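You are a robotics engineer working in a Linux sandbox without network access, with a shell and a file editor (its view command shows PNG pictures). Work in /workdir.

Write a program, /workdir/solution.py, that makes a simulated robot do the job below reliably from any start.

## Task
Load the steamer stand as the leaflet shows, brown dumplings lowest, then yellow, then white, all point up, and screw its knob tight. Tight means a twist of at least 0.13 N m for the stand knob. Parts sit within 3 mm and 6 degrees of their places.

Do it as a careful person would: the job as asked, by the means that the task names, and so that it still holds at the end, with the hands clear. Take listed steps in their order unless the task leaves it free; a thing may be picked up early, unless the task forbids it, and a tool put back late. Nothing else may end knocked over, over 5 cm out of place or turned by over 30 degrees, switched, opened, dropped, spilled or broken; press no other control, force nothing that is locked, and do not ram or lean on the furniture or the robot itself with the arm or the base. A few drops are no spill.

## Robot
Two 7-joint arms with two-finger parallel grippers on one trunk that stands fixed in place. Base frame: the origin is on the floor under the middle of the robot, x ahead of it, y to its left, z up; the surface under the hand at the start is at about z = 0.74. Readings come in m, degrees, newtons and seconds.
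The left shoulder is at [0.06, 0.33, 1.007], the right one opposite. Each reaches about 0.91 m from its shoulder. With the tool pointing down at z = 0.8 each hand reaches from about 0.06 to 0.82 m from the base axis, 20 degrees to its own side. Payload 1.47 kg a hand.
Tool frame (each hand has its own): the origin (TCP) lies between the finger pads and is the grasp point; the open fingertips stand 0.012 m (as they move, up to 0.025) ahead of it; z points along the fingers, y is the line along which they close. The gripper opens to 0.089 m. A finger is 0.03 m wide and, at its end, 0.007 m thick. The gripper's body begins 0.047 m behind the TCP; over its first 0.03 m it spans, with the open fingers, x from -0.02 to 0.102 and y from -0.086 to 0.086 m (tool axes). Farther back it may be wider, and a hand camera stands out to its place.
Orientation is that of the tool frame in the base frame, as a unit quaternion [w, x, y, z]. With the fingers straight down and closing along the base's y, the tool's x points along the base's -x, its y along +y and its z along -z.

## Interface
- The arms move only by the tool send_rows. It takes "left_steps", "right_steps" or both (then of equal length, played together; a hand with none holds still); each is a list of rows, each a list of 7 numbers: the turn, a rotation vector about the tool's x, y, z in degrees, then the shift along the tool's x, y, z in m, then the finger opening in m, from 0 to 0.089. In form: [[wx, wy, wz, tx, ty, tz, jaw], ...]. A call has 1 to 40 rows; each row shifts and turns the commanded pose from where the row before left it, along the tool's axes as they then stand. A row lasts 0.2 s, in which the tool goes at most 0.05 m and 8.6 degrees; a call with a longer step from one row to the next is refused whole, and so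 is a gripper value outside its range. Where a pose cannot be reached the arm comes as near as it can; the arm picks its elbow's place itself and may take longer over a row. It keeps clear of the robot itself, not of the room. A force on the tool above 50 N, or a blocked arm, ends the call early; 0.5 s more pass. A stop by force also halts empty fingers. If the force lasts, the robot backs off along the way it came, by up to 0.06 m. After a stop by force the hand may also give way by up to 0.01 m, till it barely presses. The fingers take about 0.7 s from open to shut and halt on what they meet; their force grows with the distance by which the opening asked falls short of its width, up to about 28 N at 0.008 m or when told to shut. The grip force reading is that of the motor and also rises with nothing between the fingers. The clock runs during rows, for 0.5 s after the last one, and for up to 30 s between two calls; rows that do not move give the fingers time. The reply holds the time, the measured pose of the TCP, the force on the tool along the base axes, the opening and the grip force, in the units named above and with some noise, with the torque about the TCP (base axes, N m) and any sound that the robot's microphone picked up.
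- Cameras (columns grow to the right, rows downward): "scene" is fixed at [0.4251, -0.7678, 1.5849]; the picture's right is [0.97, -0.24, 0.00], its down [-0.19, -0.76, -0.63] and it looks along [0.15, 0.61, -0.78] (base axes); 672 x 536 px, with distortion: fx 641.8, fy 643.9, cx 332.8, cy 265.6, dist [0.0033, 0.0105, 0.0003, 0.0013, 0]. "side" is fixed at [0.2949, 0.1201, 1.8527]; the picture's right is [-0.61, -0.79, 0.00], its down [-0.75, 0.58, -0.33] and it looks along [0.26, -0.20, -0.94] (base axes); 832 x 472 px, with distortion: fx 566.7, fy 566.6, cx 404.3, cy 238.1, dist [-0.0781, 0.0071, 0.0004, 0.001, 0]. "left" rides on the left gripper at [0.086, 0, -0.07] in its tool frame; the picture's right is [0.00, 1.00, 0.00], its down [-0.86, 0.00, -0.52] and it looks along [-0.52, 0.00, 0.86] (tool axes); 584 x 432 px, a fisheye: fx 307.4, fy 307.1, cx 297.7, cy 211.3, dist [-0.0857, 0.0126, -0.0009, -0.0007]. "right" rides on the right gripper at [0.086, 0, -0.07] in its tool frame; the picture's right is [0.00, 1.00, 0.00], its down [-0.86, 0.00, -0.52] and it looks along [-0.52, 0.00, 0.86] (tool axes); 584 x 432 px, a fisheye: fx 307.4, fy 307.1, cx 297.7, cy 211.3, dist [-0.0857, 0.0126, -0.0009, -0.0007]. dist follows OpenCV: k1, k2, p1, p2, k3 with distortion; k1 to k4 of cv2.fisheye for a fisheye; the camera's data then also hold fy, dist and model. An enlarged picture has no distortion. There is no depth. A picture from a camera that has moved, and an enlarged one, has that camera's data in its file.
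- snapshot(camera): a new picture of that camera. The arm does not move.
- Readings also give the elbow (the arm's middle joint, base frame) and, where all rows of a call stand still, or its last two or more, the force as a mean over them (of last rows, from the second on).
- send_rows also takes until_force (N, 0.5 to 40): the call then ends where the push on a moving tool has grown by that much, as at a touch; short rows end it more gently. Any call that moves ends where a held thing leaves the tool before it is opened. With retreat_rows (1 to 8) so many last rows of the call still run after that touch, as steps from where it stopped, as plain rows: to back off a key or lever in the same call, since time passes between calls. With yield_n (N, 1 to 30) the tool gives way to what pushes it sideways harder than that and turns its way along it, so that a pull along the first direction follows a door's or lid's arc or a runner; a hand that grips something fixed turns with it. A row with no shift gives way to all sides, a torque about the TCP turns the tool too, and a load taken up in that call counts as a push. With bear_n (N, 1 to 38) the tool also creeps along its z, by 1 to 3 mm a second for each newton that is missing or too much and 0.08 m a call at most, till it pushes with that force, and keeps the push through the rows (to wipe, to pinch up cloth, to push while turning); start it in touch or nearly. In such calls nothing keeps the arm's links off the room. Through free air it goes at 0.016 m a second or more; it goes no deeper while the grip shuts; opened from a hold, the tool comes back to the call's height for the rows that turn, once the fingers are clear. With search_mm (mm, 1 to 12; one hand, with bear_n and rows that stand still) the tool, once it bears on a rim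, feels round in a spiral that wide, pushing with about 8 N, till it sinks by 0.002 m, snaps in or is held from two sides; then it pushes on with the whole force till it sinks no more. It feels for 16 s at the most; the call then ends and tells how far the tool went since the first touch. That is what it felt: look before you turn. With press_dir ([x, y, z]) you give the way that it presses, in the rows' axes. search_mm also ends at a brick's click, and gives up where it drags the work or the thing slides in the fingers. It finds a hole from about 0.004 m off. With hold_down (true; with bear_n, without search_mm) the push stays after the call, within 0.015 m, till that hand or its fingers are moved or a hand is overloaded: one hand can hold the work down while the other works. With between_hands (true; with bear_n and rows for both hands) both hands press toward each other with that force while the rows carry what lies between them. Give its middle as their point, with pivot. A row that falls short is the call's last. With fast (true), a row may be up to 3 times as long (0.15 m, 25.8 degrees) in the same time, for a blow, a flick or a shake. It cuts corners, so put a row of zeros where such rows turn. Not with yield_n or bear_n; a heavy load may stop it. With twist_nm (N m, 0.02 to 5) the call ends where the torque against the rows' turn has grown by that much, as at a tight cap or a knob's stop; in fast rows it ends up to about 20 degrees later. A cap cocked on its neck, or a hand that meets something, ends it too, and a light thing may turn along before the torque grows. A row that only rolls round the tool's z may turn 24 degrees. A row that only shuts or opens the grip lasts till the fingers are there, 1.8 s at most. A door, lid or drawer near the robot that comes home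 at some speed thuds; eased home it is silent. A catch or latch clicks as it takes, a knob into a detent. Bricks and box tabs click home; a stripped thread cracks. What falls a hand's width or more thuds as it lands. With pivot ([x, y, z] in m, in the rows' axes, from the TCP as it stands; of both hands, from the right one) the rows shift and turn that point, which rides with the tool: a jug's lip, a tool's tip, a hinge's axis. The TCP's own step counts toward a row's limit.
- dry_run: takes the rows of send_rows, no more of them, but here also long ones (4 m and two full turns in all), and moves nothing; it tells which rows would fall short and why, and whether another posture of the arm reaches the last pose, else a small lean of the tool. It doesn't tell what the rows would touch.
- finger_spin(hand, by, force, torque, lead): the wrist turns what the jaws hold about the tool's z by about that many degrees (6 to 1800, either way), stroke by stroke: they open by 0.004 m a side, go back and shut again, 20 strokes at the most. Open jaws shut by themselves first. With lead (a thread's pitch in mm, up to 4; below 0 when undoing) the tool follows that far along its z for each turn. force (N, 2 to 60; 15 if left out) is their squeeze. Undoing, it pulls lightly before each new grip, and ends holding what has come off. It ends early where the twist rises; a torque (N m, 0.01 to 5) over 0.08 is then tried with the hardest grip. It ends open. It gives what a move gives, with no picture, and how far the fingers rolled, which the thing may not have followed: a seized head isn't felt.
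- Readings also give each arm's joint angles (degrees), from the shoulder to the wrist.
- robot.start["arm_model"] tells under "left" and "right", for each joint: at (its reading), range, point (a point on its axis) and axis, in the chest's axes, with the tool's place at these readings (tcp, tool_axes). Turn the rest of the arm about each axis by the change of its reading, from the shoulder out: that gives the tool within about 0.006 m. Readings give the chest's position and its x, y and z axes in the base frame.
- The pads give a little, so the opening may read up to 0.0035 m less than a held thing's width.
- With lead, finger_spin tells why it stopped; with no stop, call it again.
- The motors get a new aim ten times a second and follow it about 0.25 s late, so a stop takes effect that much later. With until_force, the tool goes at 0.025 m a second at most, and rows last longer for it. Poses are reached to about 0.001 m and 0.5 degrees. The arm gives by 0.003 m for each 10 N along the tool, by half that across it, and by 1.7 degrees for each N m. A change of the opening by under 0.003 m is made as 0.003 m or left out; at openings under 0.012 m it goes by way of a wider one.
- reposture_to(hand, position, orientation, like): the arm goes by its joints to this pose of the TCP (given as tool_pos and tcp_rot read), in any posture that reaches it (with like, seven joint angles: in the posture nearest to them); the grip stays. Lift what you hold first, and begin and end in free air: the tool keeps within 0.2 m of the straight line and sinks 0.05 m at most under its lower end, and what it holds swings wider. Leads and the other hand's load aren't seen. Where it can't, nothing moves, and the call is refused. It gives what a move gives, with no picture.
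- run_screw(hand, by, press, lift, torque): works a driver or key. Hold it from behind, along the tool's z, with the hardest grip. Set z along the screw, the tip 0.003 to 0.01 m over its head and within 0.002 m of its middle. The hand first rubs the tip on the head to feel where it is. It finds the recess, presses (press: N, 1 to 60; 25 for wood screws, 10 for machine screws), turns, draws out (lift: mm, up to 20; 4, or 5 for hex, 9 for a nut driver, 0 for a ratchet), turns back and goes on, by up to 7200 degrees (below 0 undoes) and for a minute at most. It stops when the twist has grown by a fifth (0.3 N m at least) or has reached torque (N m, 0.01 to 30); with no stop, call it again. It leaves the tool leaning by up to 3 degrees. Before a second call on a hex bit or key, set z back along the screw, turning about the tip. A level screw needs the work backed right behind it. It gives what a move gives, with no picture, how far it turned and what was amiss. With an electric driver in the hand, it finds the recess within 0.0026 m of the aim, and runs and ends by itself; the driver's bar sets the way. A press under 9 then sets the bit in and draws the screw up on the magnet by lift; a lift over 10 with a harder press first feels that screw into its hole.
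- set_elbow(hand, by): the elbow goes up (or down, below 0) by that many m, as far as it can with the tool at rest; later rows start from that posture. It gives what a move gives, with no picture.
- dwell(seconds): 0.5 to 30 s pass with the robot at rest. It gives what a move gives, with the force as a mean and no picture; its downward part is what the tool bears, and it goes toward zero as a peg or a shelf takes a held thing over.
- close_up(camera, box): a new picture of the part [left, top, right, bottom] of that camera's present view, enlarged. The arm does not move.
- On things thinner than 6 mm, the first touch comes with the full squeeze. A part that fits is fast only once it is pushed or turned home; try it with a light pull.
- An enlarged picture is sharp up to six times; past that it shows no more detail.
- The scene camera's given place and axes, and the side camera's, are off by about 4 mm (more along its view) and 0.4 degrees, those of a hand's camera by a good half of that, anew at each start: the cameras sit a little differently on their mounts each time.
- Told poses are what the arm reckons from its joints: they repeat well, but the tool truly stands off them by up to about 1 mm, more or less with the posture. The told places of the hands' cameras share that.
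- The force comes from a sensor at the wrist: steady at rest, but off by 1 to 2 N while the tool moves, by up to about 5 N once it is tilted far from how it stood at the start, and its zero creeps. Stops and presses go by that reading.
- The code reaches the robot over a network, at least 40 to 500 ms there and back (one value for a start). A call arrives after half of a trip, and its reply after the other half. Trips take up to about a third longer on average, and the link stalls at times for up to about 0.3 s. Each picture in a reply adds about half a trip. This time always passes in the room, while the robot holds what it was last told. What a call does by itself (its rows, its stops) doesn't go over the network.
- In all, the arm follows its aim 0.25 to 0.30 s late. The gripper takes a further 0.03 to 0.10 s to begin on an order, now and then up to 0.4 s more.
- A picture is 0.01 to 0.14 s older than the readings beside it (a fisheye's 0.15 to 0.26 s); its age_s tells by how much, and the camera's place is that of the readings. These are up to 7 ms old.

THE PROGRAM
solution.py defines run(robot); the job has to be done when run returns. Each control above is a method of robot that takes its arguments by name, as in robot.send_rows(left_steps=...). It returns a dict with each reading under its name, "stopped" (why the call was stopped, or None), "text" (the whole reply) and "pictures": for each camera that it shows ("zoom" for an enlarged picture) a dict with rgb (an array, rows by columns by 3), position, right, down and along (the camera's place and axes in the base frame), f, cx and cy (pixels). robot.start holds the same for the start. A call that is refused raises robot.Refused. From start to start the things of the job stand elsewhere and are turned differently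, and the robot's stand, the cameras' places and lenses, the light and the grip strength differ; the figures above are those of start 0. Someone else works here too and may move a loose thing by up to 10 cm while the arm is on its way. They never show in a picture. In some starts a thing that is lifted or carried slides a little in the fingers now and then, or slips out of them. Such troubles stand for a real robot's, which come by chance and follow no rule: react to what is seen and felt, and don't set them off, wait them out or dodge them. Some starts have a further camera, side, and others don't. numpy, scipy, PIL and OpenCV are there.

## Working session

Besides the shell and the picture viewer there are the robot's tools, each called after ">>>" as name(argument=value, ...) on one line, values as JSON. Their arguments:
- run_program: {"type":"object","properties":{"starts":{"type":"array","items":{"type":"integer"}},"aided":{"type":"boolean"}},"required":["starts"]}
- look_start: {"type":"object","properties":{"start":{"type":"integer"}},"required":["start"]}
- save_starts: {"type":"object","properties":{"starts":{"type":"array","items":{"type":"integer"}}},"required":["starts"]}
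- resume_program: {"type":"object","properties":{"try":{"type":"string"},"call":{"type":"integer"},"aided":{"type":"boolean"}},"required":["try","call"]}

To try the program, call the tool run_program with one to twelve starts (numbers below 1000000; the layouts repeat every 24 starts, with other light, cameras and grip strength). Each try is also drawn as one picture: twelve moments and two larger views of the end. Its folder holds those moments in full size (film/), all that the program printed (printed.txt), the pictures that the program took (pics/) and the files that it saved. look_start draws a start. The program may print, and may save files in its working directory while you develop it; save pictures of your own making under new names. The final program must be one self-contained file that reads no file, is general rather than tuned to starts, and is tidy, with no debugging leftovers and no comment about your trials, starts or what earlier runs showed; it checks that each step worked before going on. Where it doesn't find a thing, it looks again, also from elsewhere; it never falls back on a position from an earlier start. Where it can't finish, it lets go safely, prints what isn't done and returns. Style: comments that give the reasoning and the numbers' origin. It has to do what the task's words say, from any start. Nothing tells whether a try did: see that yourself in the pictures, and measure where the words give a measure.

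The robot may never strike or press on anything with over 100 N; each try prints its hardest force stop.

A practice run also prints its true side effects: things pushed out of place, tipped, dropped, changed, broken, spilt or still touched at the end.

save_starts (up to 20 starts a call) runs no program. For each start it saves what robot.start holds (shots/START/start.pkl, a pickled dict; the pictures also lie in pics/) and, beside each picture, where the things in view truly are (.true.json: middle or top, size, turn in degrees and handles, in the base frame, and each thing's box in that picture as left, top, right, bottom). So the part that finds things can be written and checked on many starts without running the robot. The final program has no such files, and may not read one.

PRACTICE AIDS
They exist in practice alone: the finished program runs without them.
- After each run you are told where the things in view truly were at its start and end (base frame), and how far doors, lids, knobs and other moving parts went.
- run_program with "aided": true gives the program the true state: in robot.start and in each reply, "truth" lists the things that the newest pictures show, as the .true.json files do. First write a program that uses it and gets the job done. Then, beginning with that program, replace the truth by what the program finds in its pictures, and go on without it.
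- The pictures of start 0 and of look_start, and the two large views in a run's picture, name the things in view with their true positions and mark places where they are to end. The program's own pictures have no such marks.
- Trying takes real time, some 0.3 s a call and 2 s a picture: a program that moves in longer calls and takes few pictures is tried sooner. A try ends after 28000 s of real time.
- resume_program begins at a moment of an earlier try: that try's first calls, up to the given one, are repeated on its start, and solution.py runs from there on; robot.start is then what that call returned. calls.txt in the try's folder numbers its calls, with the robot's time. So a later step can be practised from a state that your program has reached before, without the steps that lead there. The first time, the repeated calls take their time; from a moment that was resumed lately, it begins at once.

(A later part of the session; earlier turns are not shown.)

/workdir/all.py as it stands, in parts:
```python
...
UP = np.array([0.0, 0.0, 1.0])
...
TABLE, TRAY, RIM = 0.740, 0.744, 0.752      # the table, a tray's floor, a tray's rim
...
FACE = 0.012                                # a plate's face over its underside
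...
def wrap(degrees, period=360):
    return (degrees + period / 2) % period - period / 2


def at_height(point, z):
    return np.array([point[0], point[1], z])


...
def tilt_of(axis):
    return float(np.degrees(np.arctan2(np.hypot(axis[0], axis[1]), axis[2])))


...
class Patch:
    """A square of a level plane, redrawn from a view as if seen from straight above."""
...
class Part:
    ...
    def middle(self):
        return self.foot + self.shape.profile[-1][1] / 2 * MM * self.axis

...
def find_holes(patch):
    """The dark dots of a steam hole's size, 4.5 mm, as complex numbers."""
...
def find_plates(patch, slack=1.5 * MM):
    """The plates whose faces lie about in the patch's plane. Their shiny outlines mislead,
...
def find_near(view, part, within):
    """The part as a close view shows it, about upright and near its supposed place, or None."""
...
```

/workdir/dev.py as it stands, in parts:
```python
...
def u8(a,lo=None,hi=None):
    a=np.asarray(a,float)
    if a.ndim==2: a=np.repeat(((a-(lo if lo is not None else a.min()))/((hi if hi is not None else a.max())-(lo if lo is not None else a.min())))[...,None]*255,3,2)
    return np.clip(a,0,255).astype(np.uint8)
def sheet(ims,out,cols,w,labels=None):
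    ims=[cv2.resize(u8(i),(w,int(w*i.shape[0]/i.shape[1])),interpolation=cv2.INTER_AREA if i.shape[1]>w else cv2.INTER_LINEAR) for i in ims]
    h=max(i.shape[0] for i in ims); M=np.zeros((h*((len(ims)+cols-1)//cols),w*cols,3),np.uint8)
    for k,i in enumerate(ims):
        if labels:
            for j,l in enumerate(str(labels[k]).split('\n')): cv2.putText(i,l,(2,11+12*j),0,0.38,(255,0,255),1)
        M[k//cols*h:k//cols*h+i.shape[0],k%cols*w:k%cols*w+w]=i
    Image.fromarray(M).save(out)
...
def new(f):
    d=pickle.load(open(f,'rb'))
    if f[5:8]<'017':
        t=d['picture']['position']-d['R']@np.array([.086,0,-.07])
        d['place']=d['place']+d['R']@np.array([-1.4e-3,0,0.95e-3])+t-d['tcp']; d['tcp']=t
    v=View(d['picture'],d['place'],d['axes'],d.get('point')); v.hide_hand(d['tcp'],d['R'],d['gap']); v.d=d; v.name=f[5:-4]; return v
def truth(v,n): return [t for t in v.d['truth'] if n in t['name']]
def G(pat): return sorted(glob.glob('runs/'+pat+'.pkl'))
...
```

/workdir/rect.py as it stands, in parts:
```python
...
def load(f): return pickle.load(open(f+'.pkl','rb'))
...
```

>>> run_program(starts=[28,30,31,34], aided=true)

```text
start 28: the program ran to its end; ended at 1513 s after 922 calls; force stops 0; side effects: none; picture: runs/038_start28/film.png
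truly, at the start (base frame, m): steamer stand middle [0.61, 0.127, 0.819], turned -74.0 degrees; steamer plate middle [0.536, 0.417, 0.755], turned -91.0 degrees; brown dumpling middle [0.488, -0.031, 0.759], turned 89.0 degrees; brown dumpling middle [0.571, -0.103, 0.759], turned 129.0 degrees; brown dumpling middle [0.687, -0.225, 0.759], turned 109.0 degrees; spacer sleeve middle [0.462, -0.253, 0.755], turned 89.0 degrees; steamer plate middle [0.675, 0.494, 0.755], turned -91.0 degrees; yellow dumpling middle [0.573, -0.033, 0.759], turned 98.0 degrees; yellow dumpling middle [0.756, -0.054, 0.755], turned -80.0 degrees; yellow dumpling middle [0.484, -0.171, 0.759], turned 178.0 degrees; spacer sleeve middle [0.528, -0.255, 0.755], turned 89.0 degrees; steamer plate middle [0.673, 0.334, 0.755], turned -91.0 degrees; white dumpling middle [0.695, -0.084, 0.759], turned 164.0 degrees; white dumpling middle [0.486, -0.101, 0.759], turned 147.0 degrees; white dumpling middle [0.569, -0.173, 0.759], turned -173.0 degrees; spacer sleeve middle [0.594, -0.257, 0.755], turned 89.0 degrees
truly, at the end (base frame, m): steamer stand middle [0.613, 0.127, 0.819], turned -78.0 degrees; steamer plate middle [0.613, 0.127, 0.809], turned -116.0 degrees; brown dumpling middle [0.58, 0.105, 0.772], turned 95.0 degrees; brown dumpling middle [0.646, 0.111, 0.772], turned 158.0 degrees; brown dumpling middle [0.608, 0.165, 0.772], turned 96.0 degrees; spacer sleeve middle [0.613, 0.127, 0.875], turned 128.0 degrees; steamer plate middle [0.613, 0.127, 0.853], turned -117.0 degrees; yellow dumpling middle [0.609, 0.164, 0.816], turned 69.0 degrees; yellow dumpling middle [0.582, 0.106, 0.816], turned -73.0 degrees; yellow dumpling middle [0.647, 0.11, 0.816], turned -145.0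 degrees; spacer sleeve middle [0.613, 0.127, 0.787], turned 110.0 degrees; steamer plate middle [0.612, 0.127, 0.765], turned -115.0 degrees; white dumpling middle [0.61, 0.163, 0.86], turned 150.0 degrees; white dumpling middle [0.583, 0.109, 0.86], turned 151.0 degrees; white dumpling middle [0.644, 0.111, 0.86], turned -131.0 degrees; spacer sleeve middle [0.613, 0.127, 0.831], turned 112.0 degrees
Looking again: the plate is not seen in the fingers.
Looking again: the plate is not seen in the fingers.
Looking again: the plate is not seen in the fingers.
Looking again: the plate is not seen in the fingers.
Looking again: the plate is not seen in the fingers.
Looking again: the plate is not seen in the fingers.
Looking again: the plate is not seen in the fingers.
The stand is loaded and its knob is tight.

start 30: the program ran to its end; ended at 876 s after 539 calls; force stops 0; side effects: none; picture: runs/038_start30/film.png
truly, at the start (base frame, m): steamer stand middle [0.608, 0.077, 0.819], turned -173.0 degrees; steamer plate middle [0.556, 0.341, 0.755], turned -91.0 degrees; brown dumpling middle [0.55, -0.08, 0.759], turned 90.0 degrees; brown dumpling middle [0.635, -0.15, 0.759], turned 130.0 degrees; brown dumpling middle [0.724, -0.103, 0.759], turned -126.0 degrees; spacer sleeve middle [0.53, -0.303, 0.755], turned 90.0 degrees; steamer plate middle [0.696, 0.417, 0.755], turned -91.0 degrees; yellow dumpling middle [0.635, -0.08, 0.759], turned 99.0 degrees; yellow dumpling middle [0.874, -0.179, 0.755], turned -111.0 degrees; yellow dumpling middle [0.55, -0.22, 0.759], turned 179.0 degrees; spacer sleeve middle [0.596, -0.303, 0.755], turned 90.0 degrees; steamer plate middle [0.692, 0.257, 0.755], turned -91.0 degrees; white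 dumpling middle [0.818, -0.085, 0.755], turned -8.0 degrees; white dumpling middle [0.55, -0.15, 0.759], turned 148.0 degrees; white dumpling middle [0.635, -0.22, 0.759], turned -172.0 degrees; spacer sleeve middle [0.662, -0.303, 0.755], turned 90.0 degrees
truly, at the end (base frame, m): steamer stand middle [0.611, 0.079, 0.819], turned 176.0 degrees; steamer plate middle [0.611, 0.079, 0.765], turned -125.0 degrees; brown dumpling middle [0.64, 0.057, 0.772], turned 121.0 degrees; brown dumpling middle [0.577, 0.063, 0.772], turned 132.0 degrees; brown dumpling middle [0.615, 0.119, 0.772], turned -144.0 degrees; spacer sleeve middle [0.611, 0.079, 0.787], turned 106.0 degrees; steamer plate middle [0.611, 0.079, 0.853], turned -128.0 degrees; yellow dumpling middle [0.614, 0.116, 0.816], turned 67.0 degrees; yellow dumpling middle [0.575, 0.064, 0.816], turned -81.0 degrees; yellow dumpling middle [0.643, 0.057, 0.816], turned -137.0 degrees; spacer sleeve middle [0.611, 0.08, 0.831], turned 107.0 degrees; steamer plate middle [0.611, 0.079, 0.809], turned -125.0 degrees; white dumpling middle [0.576, 0.066, 0.86], turned -17.0 degrees; white dumpling middle [0.642, 0.057, 0.86], turned -179.0 degrees; white dumpling middle [0.616, 0.118, 0.86], turned -173.0 degrees; spacer sleeve middle [0.611, 0.079, 0.875], turned 106.0 degrees
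The stand is loaded and its knob is tight.

start 31: the program ran to its end; ended at 821 s after 523 calls; force stops 0; side effects: none; picture: runs/038_start31/film.png
truly, at the start (base frame, m): steamer stand middle [0.557, 0.131, 0.819], turned -167.0 degrees; steamer plate middle [0.516, 0.388, 0.755], turned -92.0 degrees; brown dumpling middle [0.491, -0.02, 0.759], turned 90.0 degrees; brown dumpling middle [0.575, -0.09, 0.759], turned 130.0 degrees; brown dumpling middle [0.783, -0.238, 0.755], turned -70.0 degrees; spacer sleeve middle [0.47, -0.242, 0.755], turned 90.0 degrees; steamer plate middle [0.657, 0.464, 0.755], turned -92.0 degrees; yellow dumpling middle [0.576, -0.02, 0.759], turned 99.0 degrees; yellow dumpling middle [0.741, -0.124, 0.755], turned -102.0 degrees; yellow dumpling middle [0.49, -0.16, 0.759], turned 179.0 degrees; spacer sleeve middle [0.536, -0.243, 0.755], turned 90.0 degrees; steamer plate middle [0.652, 0.304, 0.755], turned -92.0 degrees; white dumpling middle [0.644, -0.066, 0.759], turned -69.0 degrees; white dumpling middle [0.49, -0.09, 0.759], turned 148.0 degrees; white dumpling middle [0.575, -0.16, 0.759], turned -172.0 degrees; spacer sleeve middle [0.602, -0.243, 0.755], turned 90.0 degrees
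truly, at the end (base frame, m): steamer stand middle [0.557, 0.136, 0.819], turned -169.0 degrees; steamer plate middle [0.557, 0.136, 0.809], turned -111.0 degrees; brown dumpling middle [0.551, 0.172, 0.772], turned 62.0 degrees; brown dumpling middle [0.593, 0.123, 0.772], turned 179.0 degrees; brown dumpling middle [0.528, 0.111, 0.772], turned -41.0 degrees; spacer sleeve middle [0.557, 0.136, 0.875], turned 104.0 degrees; steamer plate middle [0.557, 0.137, 0.853], turned -111.0 degrees; yellow dumpling middle [0.55, 0.171, 0.816], turned 70.0 degrees; yellow dumpling middle [0.528, 0.114, 0.816], turned -88.0 degrees; yellow dumpling middle [0.592, 0.124, 0.816], turned -132.0 degrees; spacer sleeve middle [0.557, 0.136, 0.787], turned 115.0 degrees; steamer plate middle [0.557, 0.136, 0.765], turned -110.0 degrees; white dumpling middle [0.552, 0.176, 0.86], turned -69.0 degrees; white dumpling middle [0.528, 0.115, 0.86], turned 166.0 degrees; white dumpling middle [0.592, 0.125, 0.86], turned -127.0 degrees; spacer sleeve middle [0.557, 0.136, 0.831], turned 116.0 degrees
The stand is loaded and its knob is tight.

start 34: the program ran to its end; ended at 1040 s after 582 calls; force stops 0; side effects: none; picture: runs/038_start34/film.png
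truly, at the start (base frame, m): steamer stand middle [0.568, 0.082, 0.819], turned 1.0 degrees; steamer plate middle [0.528, 0.343, 0.755], turned -91.0 degrees; brown dumpling middle [0.475, -0.118, 0.759], turned 92.0 degrees; brown dumpling middle [0.563, -0.185, 0.759], turned 132.0 degrees; brown dumpling middle [0.661, -0.246, 0.759], turned 173.0 degrees; spacer sleeve middle [0.464, -0.342, 0.755], turned 92.0 degrees; steamer plate middle [0.733, 0.421, 0.755], turned -97.0 degrees; yellow dumpling middle [0.56, -0.115, 0.759], turned 101.0 degrees; yellow dumpling middle [0.651, -0.163, 0.759], turned 9.0 degrees; yellow dumpling middle [0.481, -0.258, 0.759], turned -179.0 degrees; spacer sleeve middle [0.53, -0.339, 0.755], turned 92.0 degrees; steamer plate middle [0.664, 0.26, 0.755], turned -91.0 degrees; white dumpling middle [0.643, -0.097, 0.759], turned -55.0 degrees; white dumpling middle [0.478, -0.188, 0.759], turned 150.0 degrees; white dumpling middle [0.566, -0.255, 0.759], turned -170.0 degrees; spacer sleeve middle [0.596, -0.337, 0.755], turned 92.0 degrees
truly, at the end (base frame, m): steamer stand middle [0.572, 0.086, 0.819], turned -2.0 degrees; steamer plate middle [0.572, 0.086, 0.809], turned -116.0 degrees; brown dumpling middle [0.567, 0.122, 0.772], turned 69.0 degrees; brown dumpling middle [0.54, 0.066, 0.772], turned 146.0 degrees; brown dumpling middle [0.607, 0.07, 0.772], turned -131.0 degrees; spacer sleeve middle [0.572, 0.086, 0.875], turned 143.0 degrees; steamer plate middle [0.572, 0.086, 0.853], turned -118.0 degrees; yellow dumpling middle [0.569, 0.125, 0.816], turned 83.0 degrees; yellow dumpling middle [0.605, 0.069, 0.816], turned 63.0 degrees; yellow dumpling middle [0.541, 0.065, 0.816], turned -130.0 degrees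; spacer sleeve middle [0.572, 0.086, 0.787], turned 124.0 degrees; steamer plate middle [0.571, 0.086, 0.765], turned -115.0 degrees; white dumpling middle [0.606, 0.07, 0.86], turned -9.0 degrees; white dumpling middle [0.541, 0.066, 0.86], turned 163.0 degrees; white dumpling middle [0.57, 0.123, 0.86], turned 177.0 degrees; spacer sleeve middle [0.572, 0.086, 0.831], turned 119.0 degrees
Looking again: the fingers did not get hold of the plate.
The stand is loaded and its knob is tight.
```

```bash
cd /workdir; grep -nE ' (load|MISHAP|STOPPED|SLID|fetch|examine) ' runs/038_start28/log.txt | grep -B3 MISHAP | cut -c1-220 | head -50; echo; grep -B6 -A2 MISHAP runs/038_start34/log.txt | cut -c1-220; cat dev.py
```

```text
86:160 259s v33 fetch <plate [0.5382 0.4177 0.7440] s1.00 tilt0.0 cup-1.0> 0.0237 left 35.4 45
87:167 272s v34 examine <plate [0.5370 0.4179 0.7447] s0.83 tilt0.3 cup-0.9> | truth steamer plate [1.0, 0.8, 0.7] tilt 0
91:178 287s v35 load 0.0159 27.4 <plate [0.5309 0.1051 0.9138] s1.00 tilt0.3 cup-20.8> None | truth steamer plate [0.9, 1.1, -0.2] tilt 0
92:178 287s v35 MISHAP the plate is not seen in the fingers
94:218 336s v45 fetch <plate [0.5384 0.4180 0.7440] s1.00 tilt0.0 cup118.8> 0.0240 left 35.4 45
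95:223 366s v46 examine <plate [0.5374 0.4184 0.7445] s0.83 tilt0.3 cup-1.1> | truth steamer plate [1.3, 1.4, 0.5] tilt 0
99:234 381s v47 load 0.0159 28.4 <plate [0.5311 0.1046 0.9152] s1.00 tilt0.1 cup-21.3> None | truth steamer plate [1.1, 0.6, 0.2] tilt 0
100:234 381s v47 MISHAP the plate is not seen in the fingers
102:274 430s v57 fetch <plate [0.6769 0.4953 0.7440] s1.00 tilt0.0 cup119.1> 0.0488 left 40.0 45
103:279 459s v58 examine <plate [0.6768 0.4953 0.7446] s0.83 tilt0.3 cup-0.9> | truth steamer plate [1.8, 1.2, 0.6] tilt 0
107:290 475s v59 load 0.0155 27.8 <plate [0.5360 0.0985 0.9151] s1.00 tilt0.1 cup-21.0> None | truth steamer plate [1.0, 0.6, 0.1] tilt 0
108:290 475s v59 MISHAP the plate is not seen in the fingers
110:330 524s v69 fetch <plate [0.6773 0.4954 0.7440] s1.00 tilt0.0 cup119.0> 0.0477 left 40.0 45
111:335 554s v70 examine <plate [0.6773 0.4960 0.7447] s0.83 tilt0.4 cup-0.9> | truth steamer plate [1.2, 0.9, 0.7] tilt 0
115:346 570s v71 load 0.0155 27.8 <plate [0.5326 0.1001 0.9161] s1.00 tilt0.2 cup-21.2> None | truth steamer plate [1.5, 1.2, 0.1] tilt 0
116:346 570s v71 MISHAP the plate is not seen in the fingers
118:386 620s v81 fetch <plate [0.5397 0.4174 0.7440] s1.00 tilt0.0 cup-1.4> 0.2799 left 55.3 45
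119:391 648s v82 examine <plate [0.5383 0.4177 0.7448] s0.75 tilt1.3 cup-121.3> | truth steamer plate [1.5, 1.6, 0.8] tilt 0
123:402 664s v83 load 0.0159 27.9 <plate [0.5432 0.0791 0.9149] s1.00 tilt0.2 cup-141.3> None | truth steamer plate [1.2, 1.1, -0.1] tilt 0
124:402 664s v83 MISHAP the plate is not seen in the fingers
--
209:564 926s v116 fetch <plate [0.6781 0.4963 0.7440] s1.00 tilt0.0 cup118.7> 0.0384 left 40.1 45
210:571 938s v117 examine <plate [0.6775 0.4962 0.7447] s0.83 tilt0.3 cup-1.3> | truth steamer plate [1.5, 1.1, 0.7] tilt 0
214:582 954s v118 load 0.0155 28.1 <plate [0.5323 0.0963 0.9164] s1.00 tilt0.3 cup-21.6> None | truth steamer plate [1.3, 1.3, 0.4] tilt 0
215:582 954s v118 MISHAP the plate is not seen in the fingers
217:622 1004s v128 fetch <plate [0.6793 0.4951 0.7440] s1.00 tilt0.0 cup118.5> 0.0378 left 39.9 45
218:627 1034s v129 examine <plate [0.6788 0.4955 0.7446] s0.83 tilt0.4 cup-1.4> | truth steamer plate [1.8, 1.4, 0.6] tilt 0
222:638 1050s v130 load 0.0155 27.6 <plate [0.5341 0.0989 0.9144] s1.00 tilt0.1 cup-22.0> None | truth steamer plate [1.2, 0.9, -0.6] tilt 0
223:638 1050s v130 MISHAP the plate is not seen in the fingers

35 47s v10 survey [0.5689 0.0848 0.7400] [[p [0.5290 0.3448] 1.0000] [p [0.6652 0.2625] 1.0000] [p [0.7334 0.4242] 1.0000] [s [0.4641 -0.3431] 0.6889] [s [0.5304 -0.3406] 0.5801] [s [0.5965 -0.3379] 0.4990] [k [0.8020 -0
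35 47s v10 fetch <plate [0.6652 0.2625 0.7440] s1.00 tilt0.0 cup118.8> 0.0089 left 18.6 45
40 77s v11 examine <plate [0.6649 0.2619 0.7439] s1.00 tilt0.1 cup-0.9> | truth steamer plate [0.9, 1.9, -0.1] tilt 0
43 84s v11 lowered [0.0002 -0.0006 0.0000] [-0.7000 1.5000 1.1000]
44 85s v11 closed 0.0000 20.8
45 86s v11 gripped [0.0002 -0.0006 0.0000] 0.0000 20.9
47 90s v11 MISHAP the fingers did not get hold of the plate
82 136s v21 survey [0.5691 0.0847 0.7400] [[p [0.5289 0.3447] 1.0000] [p [0.7335 0.4241] 1.0000] [p [0.6693 0.2929] 1.0000] [s [0.4645 -0.3430] 0.6563] [s [0.5306 -0.3405] 0.5780] [s [0.5966 -0.3378] 0.5197] [k [0.8019 -
82 136s v21 fetch <plate [0.6693 0.2929 0.7440] s1.00 tilt0.0 cup-1.5> 0.0098 left -28.5 45
import pickle,glob,sys
from PIL import Image
for f in ['a_head','b_view','c_find','d_scene']:
    try: exec(open(f'/workdir/src/{f}.py').read())
    except FileNotFoundError: pass
class log: pass
def q2R(q): return Rotation.from_quat([q[1],q[2],q[3],q[0]]).as_matrix()
def mount_of(pic,rd,h):
    R=q2R(rd[h+'_tcp_rot']); M=R.T@camera_axes(pic); told=R.T@(pic['position']-rd[h+'_tool_pos'])
    return fit_mount(View(pic,told,M),rd[h+'_finger_gap']),M,told
def mkview(pic,rd,h,mt):
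    A=camera_axes(pic); R=A@mt[1].T; t=np.array(rd[h+'_tool_pos'])
    v=View(pic,t+R@mt[0],A); v.hide_hand(t,R,rd[h+'_finger_gap']); v.read=rd; v.R=R; v.t=t; return v
_m={}
def old(name,start=0):
    p=pickle.load(open(name+'.pkl','rb')); rd=p['read']
    h=min(('left','right'),key=lambda h:np.linalg.norm(p['position']-rd[h+'_tool_pos']))
    if (start,h) not in _m:
        st=pickle.load(open(f'/workdir/shots/{start}/start.pkl','rb')); _m[start,h]=mount_of(st['pictures'][h],st,h)
    return mkview(p,rd,h,_m[start,h])
def u8(a,lo=None,hi=None):
    a=np.asarray(a,float)
    if a.ndim==2: a=np.repeat(((a-(lo if lo is not None else a.min()))/((hi if hi is not None else a.max())-(lo if lo is not None else a.min())))[...,None]*255,3,2)
    return np.clip(a,0,255).astype(np.uint8)
def sheet(ims,out,cols,w,labels=None):
    ims=[cv2.resize(u8(i),(w,int(w*i.shape[0]/i.shape[1])),interpolation=cv2.INTER_AREA if i.shape[1]>w else cv2.INTER_LINEAR) for i in ims]
    h=max(i.shape[0] for i in ims); M=np.zeros((h*((len(ims)+cols-1)//cols),w*cols,3),np.uint8)
    for k,i in enumerate(ims):
        if labels:
            for j,l in enumerate(str(labels[k]).split('\n')): cv2.putText(i,l,(2,11+12*j),0,0.38,(255,0,255),1)
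        M[k//cols*h:k//cols*h+i.shape[0],k%cols*w:k%cols*w+w]=i
    Image.fromarray(M).save(out)
np.set_printoptions(precision=4,suppress=True,linewidth=200)
def new(f):
    d=pickle.load(open(f,'rb'))
    if f[5:8]<'017':
        t=d['picture']['position']-d['R']@np.array([.086,0,-.07])
        d['place']=d['place']+d['R']@np.array([-1.4e-3,0,0.95e-3])+t-d['tcp']; d['tcp']=t
    v=View(d['picture'],d['place'],d['axes'],d.get('point')); v.hide_hand(d['tcp'],d['R'],d['gap']); v.d=d; v.name=f[5:-4]; return v
def truth(v,n): return [t for t in v.d['truth'] if n in t['name']]
def G(pat): return sorted(glob.glob('runs/'+pat+'.pkl'))
def scatter(groups,xl,yl,xr,yr,S=520):
    im=np.full((S,S,3),255,np.uint8); f=lambda x,y:(int((x-xr[0])/(xr[1]-xr[0])*S),int(S-(y-yr[0])/(yr[1]-yr[0])*S))
    for x in np.linspace(*xr,11): cv2.line(im,f(x,yr[0]),f(x,yr[1]),(225,225,225)); cv2.putText(im,'%.2g'%round(x,3),(f(x,0)[0],S-4),0,.35,(0,0,0))
    for y in np.linspace(*yr,11): cv2.line(im,f(xr[0],y),f(xr[1],y),(225,225,225)); cv2.putText(im,'%.2g'%round(y,3),(0,f(0,y)[1]),0,.35,(0,0,0))
    for X,Y,col,m in groups:
        for x,y in zip(X,Y): cv2.drawMarker(im,f(x,y),col,cv2.MARKER_TILTED_CROSS,7) if m else cv2.circle(im,f(x,y),2,col,-1)
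    cv2.putText(im,f'x:{xl} y:{yl}',(40,14),0,.5,(255,0,0)); return im
```

View /workdir/runs/038_start28/film.png

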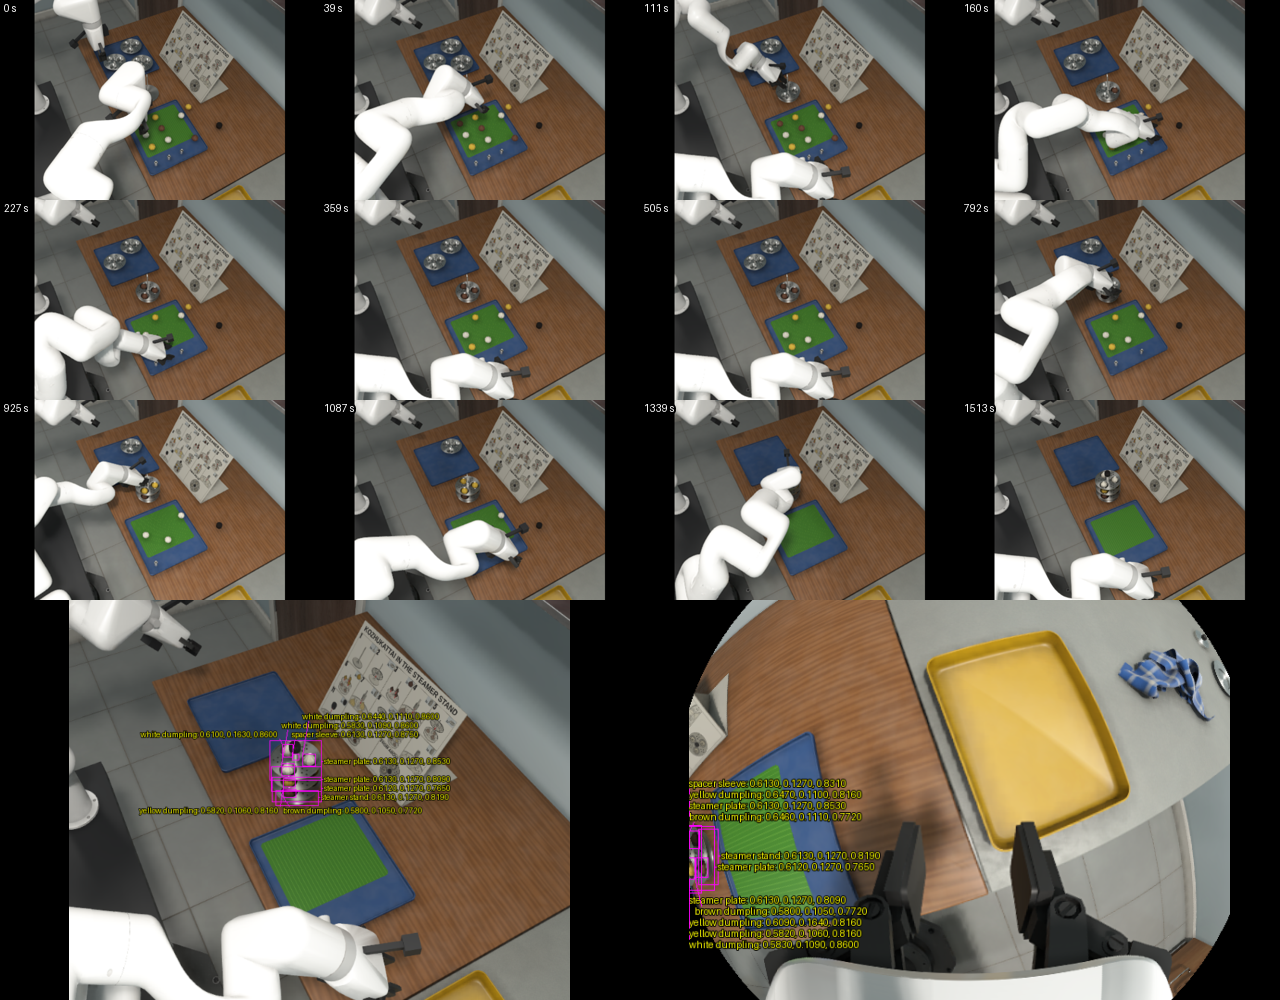

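```bash
cd /workdir; cat > t31.py <<'EOF'
from dev import *
ims=[];L=[]
fs=[f for f in G('038_start28/v*_see_load') if pickle.load(open(f,'rb'))['load']['kind']=='plate']
for f in fs[:8]:
    v=new(f); d=v.d; ld=d['load']; foot=d['tcp']+d['R']@ld['foot']
    p=Patch(v,foot+FACE*UP,.077,2200); dots=find_holes(p); im=u8(p.rgb).copy()
    for z in dots: cv2.circle(im,(int((z.real-p.middle[0])*p.scale+p.half),int((z.imag-p.middle[1])*p.scale+p.half)),8,(0,255,0),1)
    im[p.free==0]=im[p.free==0]//2+np.uint8([60,0,0])
    ims.append(im); r=find_plates(p); L.append(v.name[-14:]+' %d %s'%(len(dots),[round(x.score*12) for x in r]))
sheet(ims,'o.png',4,340,L)
EOF
python3 t31.py; for s in 28 30 31 34; do grep -E ' (load|turned|stack) ' runs/038_start$s/log.txt | grep plate | sed -E 's/.* (load|turned) .*(None|s[01]\.[0-9]+) (tilt.*)?\| truth.*/\1 \2/' | tr '\n' ';' | cut -c1-400; echo; done
```

```text
load s0.58;turned s0.58;load None;load None;load None;load None;load None;load s0.58;turned s0.58;load None;load None;load s0.50;turned s0.50;

load s0.58;turned s0.58;load s0.67;turned s0.75;load s0.58;

load s0.58;turned s0.58;load s0.58;turned s0.58;load s0.58;turned s0.67;

load s0.58;turned s0.67;load s0.67;turned s0.67;load s0.67;turned s0.67;
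```

View /workdir/o.png

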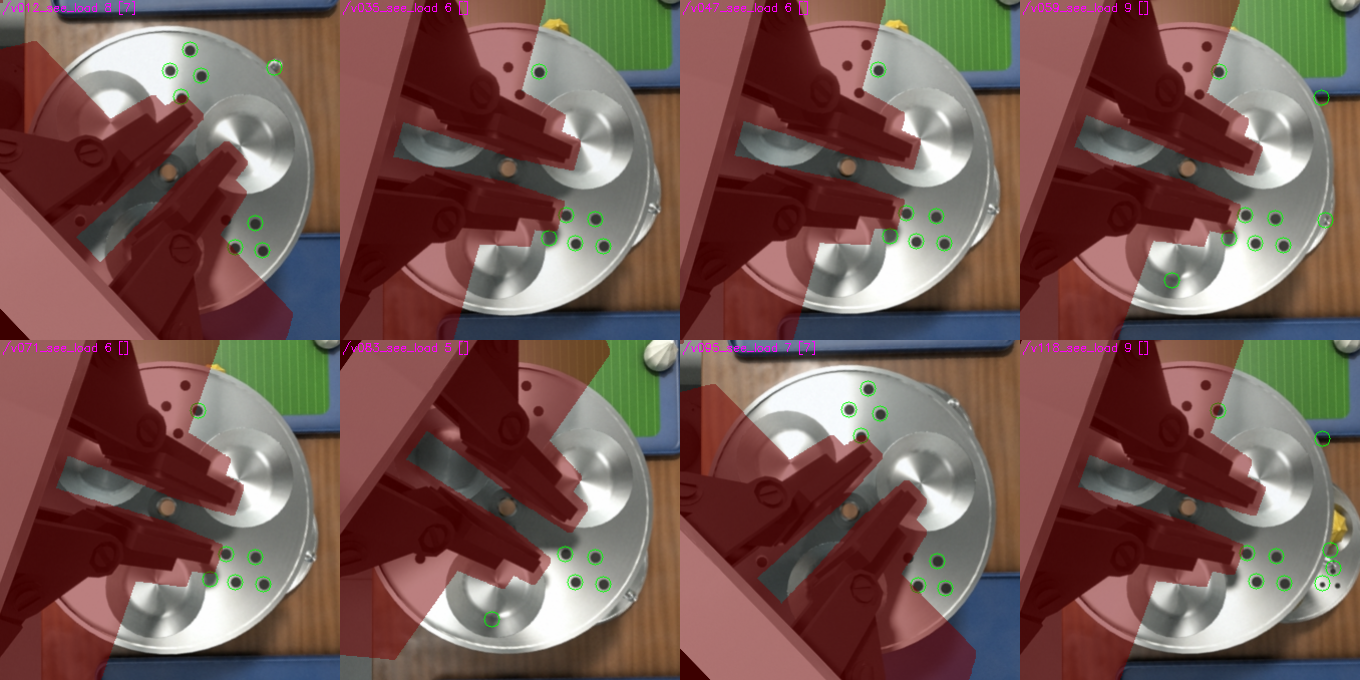

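```bash
cd /workdir; cat > t32.py <<'EOF'
from dev import *
from multiprocessing import Pool
def one(f):
    v=new(f); d=v.d; ld=d['load']; tag=f.split('_',2)[2][:-4]
    if tag in('see_load','add_plate'):
        if not ld or ld['kind']!='plate': return
        foot=d['tcp']+d['R']@ld['foot']; rel=wrap(ld['cup'],120)
    elif tag=='fetch':
        if d['half']<.09: return
        foot=at_height(d['point'],TRAY); rel=0
    else: return
    out=[]
    for m in (1,0):
        if not m: v.free[:]=1
        r=find_near(v,Part('plate',foot),.015)
        T=[t for t in truth(v,'plate')]; t=min(T,key=lambda t:np.linalg.norm(t['centre']-foot))
        out.append(None if r is None else (round(r.score*12),np.round((r.middle-t['centre'])*1e3,1).tolist(),round(tilt_of(r.axis),1),round(wrap(r.cup-t['turn']-90,120),1) if 'turn' in t else 0))
    return f[5:-4],round(rel),out
fs=G('038_*/v*')+G('034_start2[59]/v*')
print(pickle.load(open(fs[12],'rb'))['truth'][0])
for r in Pool(2).map(one,fs):
    if r and (r[0].endswith('load') or r[2][0] is None or r[2][1] is None or r[2][0][0]>r[2][1][0]): print(*r)
EOF
python3 t32.py
```

```text
{'name': 'steamer stand', 'centre': [0.61, 0.127, 0.819], 'size': [0.12, 0.12, 0.159], 'yaw': -74.0, 'tilt': 0, 'foot_top_z': [0.74, 0.899]}
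038_start28/v012_see_load 23 [(7, [1.3, 0.1, 1.0], 1.1, 0), (10, [1.4, 0.7, 1.5], 2.4, 0)]
038_start28/v035_see_load -36 [None, (8, [1.3, 1.2, 0.4], 0.2, 0)]
038_start28/v047_see_load -37 [None, (8, [1.2, 0.2, 0.7], 0.1, 0)]
038_start28/v059_see_load -41 [None, (8, [1.4, 1.0, 0.6], 0.1, 0)]
038_start28/v071_see_load -41 [None, (8, [1.7, 0.8, 1.0], 0.1, 0)]
038_start28/v083_see_load -56 [None, (7, [1.2, 1.1, 0.5], 1.1, 0)]
038_start28/v095_see_load 23 [(7, [1.7, 0.1, 0.8], 0.9, 0), (9, [1.7, 0.4, 0.9], 0.8, 0)]
038_start28/v118_see_load -42 [None, (8, [1.5, 0.9, 1.2], 0.9, 0)]
038_start28/v130_see_load -41 [None, (8, [0.9, 0.8, 0.4], 0.4, 0)]
038_start28/v142_see_load 28 [(6, [1.5, 0.0, 0.6], 0.8, 0), (9, [1.7, 0.5, 0.2], 1.3, 0)]
038_start30/v012_see_load 23 [(7, [1.2, -0.5, 0.2], 0.4, 0), (9, [1.2, -0.3, 0.1], 0.7, 0)]
038_start30/v035_see_load -20 [(9, [1.4, -0.5, 0.1], 0.6, 0), (10, [1.4, -0.4, -0.0], 0.5, 0)]
038_start30/v058_see_load -34 [(7, [1.9, -0.7, 1.5], 4.2, 0), (8, [1.8, -0.5, -0.2], 0.4, 0)]
038_start30/v060_add_plate -34 [None, (8, [1.5, -0.6, 0.6], 1.7, 0)]
038_start31/v012_see_load 26 [(7, [-0.4, -0.1, -1.6], 0.6, 0), (9, [-0.4, 0.0, -1.9], 0.6, 0)]
038_start31/v035_see_load 26 [(7, [-1.0, 0.1, -0.9], 0.1, 0), (9, [-1.0, 0.4, -1.1], 0.9, 0)]
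038_start31/v058_see_load 20 [(7, [-0.9, -0.2, -1.0], 1.1, 0), (9, [-0.8, 0.1, -1.0], 1.1, 0)]
038_start34/v023_see_load 27 [(7, [2.0, 1.2, 0.4], 0.6, 0), (9, [2.1, 1.6, 0.2], 1.7, 0)]
038_start34/v046_see_load 22 [(8, [2.2, 0.9, 0.4], 1.3, 0), (9, [2.2, 1.0, 0.1], 1.0, 0)]
038_start34/v069_see_load 20 [(8, [1.3, 0.8, 0.5], 1.3, 0), (9, [1.4, 1.0, 0.4], 1.2, 0)]
034_start25/v012_see_load -2 [(12, [-0.2, 0.9, 0.2], 0.4, 0), (12, [-0.3, 0.9, 0.2], 0.4, 0)]
034_start25/v051_see_load 8 [(10, [0.3, 0.6, -0.5], 1.1, 0), (12, [0.3, 0.5, -0.5], 0.9, 0)]
034_start25/v074_see_load 3 [(11, [0.2, 0.8, -0.0], 0.4, 0), (12, [0.2, 0.8, -0.1], 0.3, 0)]
034_start29/v012_see_load 1 [(11, [-0.2, -0.7, -0.9], 0.3, 0), (12, [-0.3, -0.7, -1.0], 0.2, 0)]
034_start29/v057_see_load 2 [(11, [-0.1, 0.0, -0.2], 0.5, 0), (12, [-0.1, 0.0, -0.4], 0.2, 0)]
034_start29/v095_see_load -34 [(7, [0.6, -0.1, 0.9], 2.3, 0), (8, [0.7, 0.1, -0.0], 0.4, 0)]
```

```bash
cd /workdir; for s in 28 30 31 34; do echo == $s; grep -E ' (STOPPED|SLID|KEY|twists) ' runs/038_start$s/log.txt | cut -c1-230 | head -8; grep -E ' closed ' runs/038_start$s/log.txt | awk '$5>0.02 && $6<20{printf "%s/%s ",$5,$6} END{print ""}';  grep -E ' gripped ' runs/038_start$s/log.txt | awk '$8>0.02 && $9<20{printf "%s/%s ",$8,$9} END{print ""}'; grep -E ' feel ' runs/038_start$s/log.txt | tr -d '[]' | awk '$8>1.5{printf "%s:(%.1f %.1f %.1f) ",$5,$6,$7,$8} END{print ""}'; grep -E ' seat ' runs/038_start$s/log.txt | awk '{printf "%s ",$5} END{print ""}'; tail -1 runs/038_start$s/log.txt; done
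```

```text
== 28
76 132s v15 STOPPED stopped in row 1 (right hand): the held thing left the tool; the commanded pose is now the  measured one
84 144s v17 SLID brown [-2.0, -0.0, -9.0] tilt 0 at [0.6483 0.1043 0.7951] 0.0363 0.1000
106 182s v21 SLID brown [-0.0, 1.0, -10.0] tilt 0 at [0.5973 0.1659 0.7951] 0.0359 0.0000
125 208s v25 SLID brown [-1.0, 0.0, -10.0] tilt 0 at [0.5733 0.1007 0.7950] 0.0363 0.1000
491 816s v100 SLID yellow [-2.0, -0.0, -9.0] tilt 0 at [0.5988 0.1661 0.8394] 0.0359 0.1000
513 854s v104 SLID yellow [-1.0, 0.0, -9.0] tilt 0 at [0.6475 0.1035 0.8388] 0.0366 0.0000
524 870s v106 STOPPED stopped in row 1 (right hand): the held thing left the tool; the commanded pose is now the  measured one
532 882s v108 SLID yellow [-0.0, 1.0, -10.0] tilt 0 at [0.5737 0.1015 0.8398] 0.0363 0.1000
0.0296/1.8000 0.0296/2.2 0.0300/1.2000 0.0292/2.1 0.0300/2.1 0.0292/2.4 0.0296/1.1000 0.0292/1.9000 0.0300/1.6000 
0.0296/1.8000 0.0296/1.7000 0.0300/1.4000 0.0292/1.7000 0.0300/1.4000 0.0296/1.8000 0.0296/1.2000 0.0292/1.4000 0.0300/1.7000 
-0.0013:(-0.9 0.4 3.3) -0.0012:(-1.2 -0.1 2.3) -0.0010:(-1.3 0.1 2.3) 
-0.0004 0.0004 -0.0002 0.0001 0.0001 0.0006 0.0012 
922 1513s v168 END cpu 216
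== 30
86 146s v17 SLID brown [1.0, 4.0, -10.0] tilt 0 at [0.5996 0.1193 0.7952] 0.0365 0.0000
108 185s v21 SLID brown [-1.0, -1.0, -10.0] tilt 0 at [0.6459 0.0553 0.7953] 0.0365 0.1000
130 220s v25 SLID brown [-1.0, 1.0, -10.0] tilt 0 at [0.5717 0.0549 0.7952] 0.0367 0.2000
215 355s v40 SLID yellow [-1.0, 0.0, -10.0] tilt 0 at [0.6008 0.1201 0.8400] 0.0365 0.0000
237 393s v44 SLID yellow [1.0, 1.0, -10.0] tilt 0 at [0.6461 0.0562 0.8397] 0.0367 0.1000
256 422s v48 SLID yellow [-3.0, 0.0, -9.0] tilt 0 at [0.5750 0.0506 0.8392] 0.0365 0.1000
343 556s v63 SLID white [0.0, 3.0, -10.0] tilt 0 at [0.5990 0.1208 0.8837] 0.0365 0.1000
365 593s v67 SLID white [1.0, 1.0, -9.0] tilt 0 at [0.6446 0.0572 0.8831] 0.0367 0.0000
0.0295/1.1000 0.0295/2.5 0.0293/3.3 0.0295/2.2 0.0293/2.3 0.0295/1.6000 0.0295/2.1 0.0293/2.5 0.0295/1.6000 
0.0295/1.2000 0.0295/1.6000 0.0293/2.8 0.0295/1.9000 0.0293/2.4 0.0295/1.8000 0.0295/2.0 0.0293/2.3 0.0295/1.5000 
-0.0019:(-1.7 0.1 2.7) -0.0016:(-1.0 0.1 2.2) -0.0023:(-2.0 0.4 4.2) -0.0015:(1.4 -1.3 1.9) -0.0016:(0.7 -1.6 3.7) 0.0002:(-2.8 0.7 2.7) 
-0.0004 -0.0007 -0.0007 -0.0001 0.0011 0.0009 0.0015 
539 876s v87 END cpu 68
== 31
85 137s v17 SLID brown [0.0, 0.0, -9.0] tilt 0 at [0.5464 0.1707 0.7952] 0.0364 0.0000
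107 175s v21 SLID brown [-0.0, -2.0, -10.0] tilt 0 at [0.5990 0.1145 0.7957] 0.0367 0.0000
126 205s v25 SLID brown [0.0, -2.0, -9.0] tilt 0 at [0.5254 0.1046 0.7948] 0.0364 0.1000
207 328s v40 SLID yellow [-0.0, -2.0, -10.0] tilt 0 at [0.5459 0.1723 0.8396] 0.0364 0.1000
229 365s v44 SLID yellow [2.0, 0.0, -9.0] tilt 0 at [0.5983 0.1146 0.8394] 0.0367 0.2000
248 395s v48 SLID yellow [0.0, 1.0, -10.0] tilt 0 at [0.5243 0.1046 0.8397] 0.0364 0.0000
331 517s v63 SLID white [2.0, 3.0, -9.0] tilt 1 at [0.5453 0.1720 0.8839] 0.0364 0.1000
344 541s v65 STOPPED stopped in row 1 (right hand): the held thing left the tool; the commanded pose is now the  measured one
0.0295/1.6000 0.0293/1.9000 0.0300/1.2000 0.0295/2.0 0.0293/2.7 0.0295/1.8000 0.0295/2.3 0.0295/1.6000 0.0300/1.5000 
0.0295/1.7000 0.0293/1.8000 0.0295/1.4000 0.0295/2.0 0.0293/2.3 0.0295/1.1000 0.0295/2.0 0.0295/1.4000 0.0300/1.3000 
-0.0026:(1.0 -1.6 2.7) -0.0016:(0.5 -1.2 2.1) -0.0031:(1.5 -1.2 2.5) 
-0.0011 -0.0003 -0.0004 -0.0004 -0.0016 -0.0002 0.0010 
523 821s v84 END cpu 64
== 34
129 240s v28 SLID brown [3.0, 0.0, -10.0] tilt 0 at [0.6077 0.0605 0.7957] 0.0364 0.0000
151 281s v32 SLID brown [-1.0, 0.0, -8.0] tilt 0 at [0.5595 0.1223 0.7944] 0.0364 0.1000
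170 313s v36 SLID brown [-1.0, 2.0, -10.0] tilt 0 at [0.5342 0.0572 0.7951] 0.0364 0.0000
255 458s v51 SLID yellow [-0.0, 3.0, -9.0] tilt 0 at [0.5610 0.1241 0.8391] 0.0364 0.2000
277 500s v55 SLID yellow [-1.0, -1.0, -8.0] tilt 0 at [0.6106 0.0609 0.8389] 0.0364 0.0000
299 539s v59 SLID yellow [-0.0, 1.0, -8.0] tilt 0 at [0.5353 0.0587 0.8393] 0.0364 0.1000
381 677s v74 SLID white [0.0, 0.0, -11.0] tilt 0 at [0.5637 0.1243 0.8840] 0.0364 0.1000
403 718s v78 SLID white [1.0, 1.0, -9.0] tilt 0 at [0.6092 0.0636 0.8835] 0.0364 0.1000
0.0295/1.7000 0.0295/2.0 0.0304/1.5000 0.0301/2.5 0.0295/2.7 0.0292/0.3000 0.0301/2.0 0.0301/1.6000 0.0295/1.4000 
0.0301/1.7000 0.0295/2.0 0.0301/1.8000 0.0301/1.0000 0.0295/2.3 0.0295/1.4000 0.0295/1.6000 0.0301/1.5000 0.0295/2.2 
-0.0013:(-1.2 -0.8 2.2) -0.0020:(-2.1 -0.8 3.9) -0.0016:(-0.3 -1.2 1.7) -0.0013:(-0.7 -1.3 1.8) 
-0.0012 0.0003 -0.0003 -0.0003 -0.0001 -0.0002 0.0010 
582 1040s v95 END cpu 85
```

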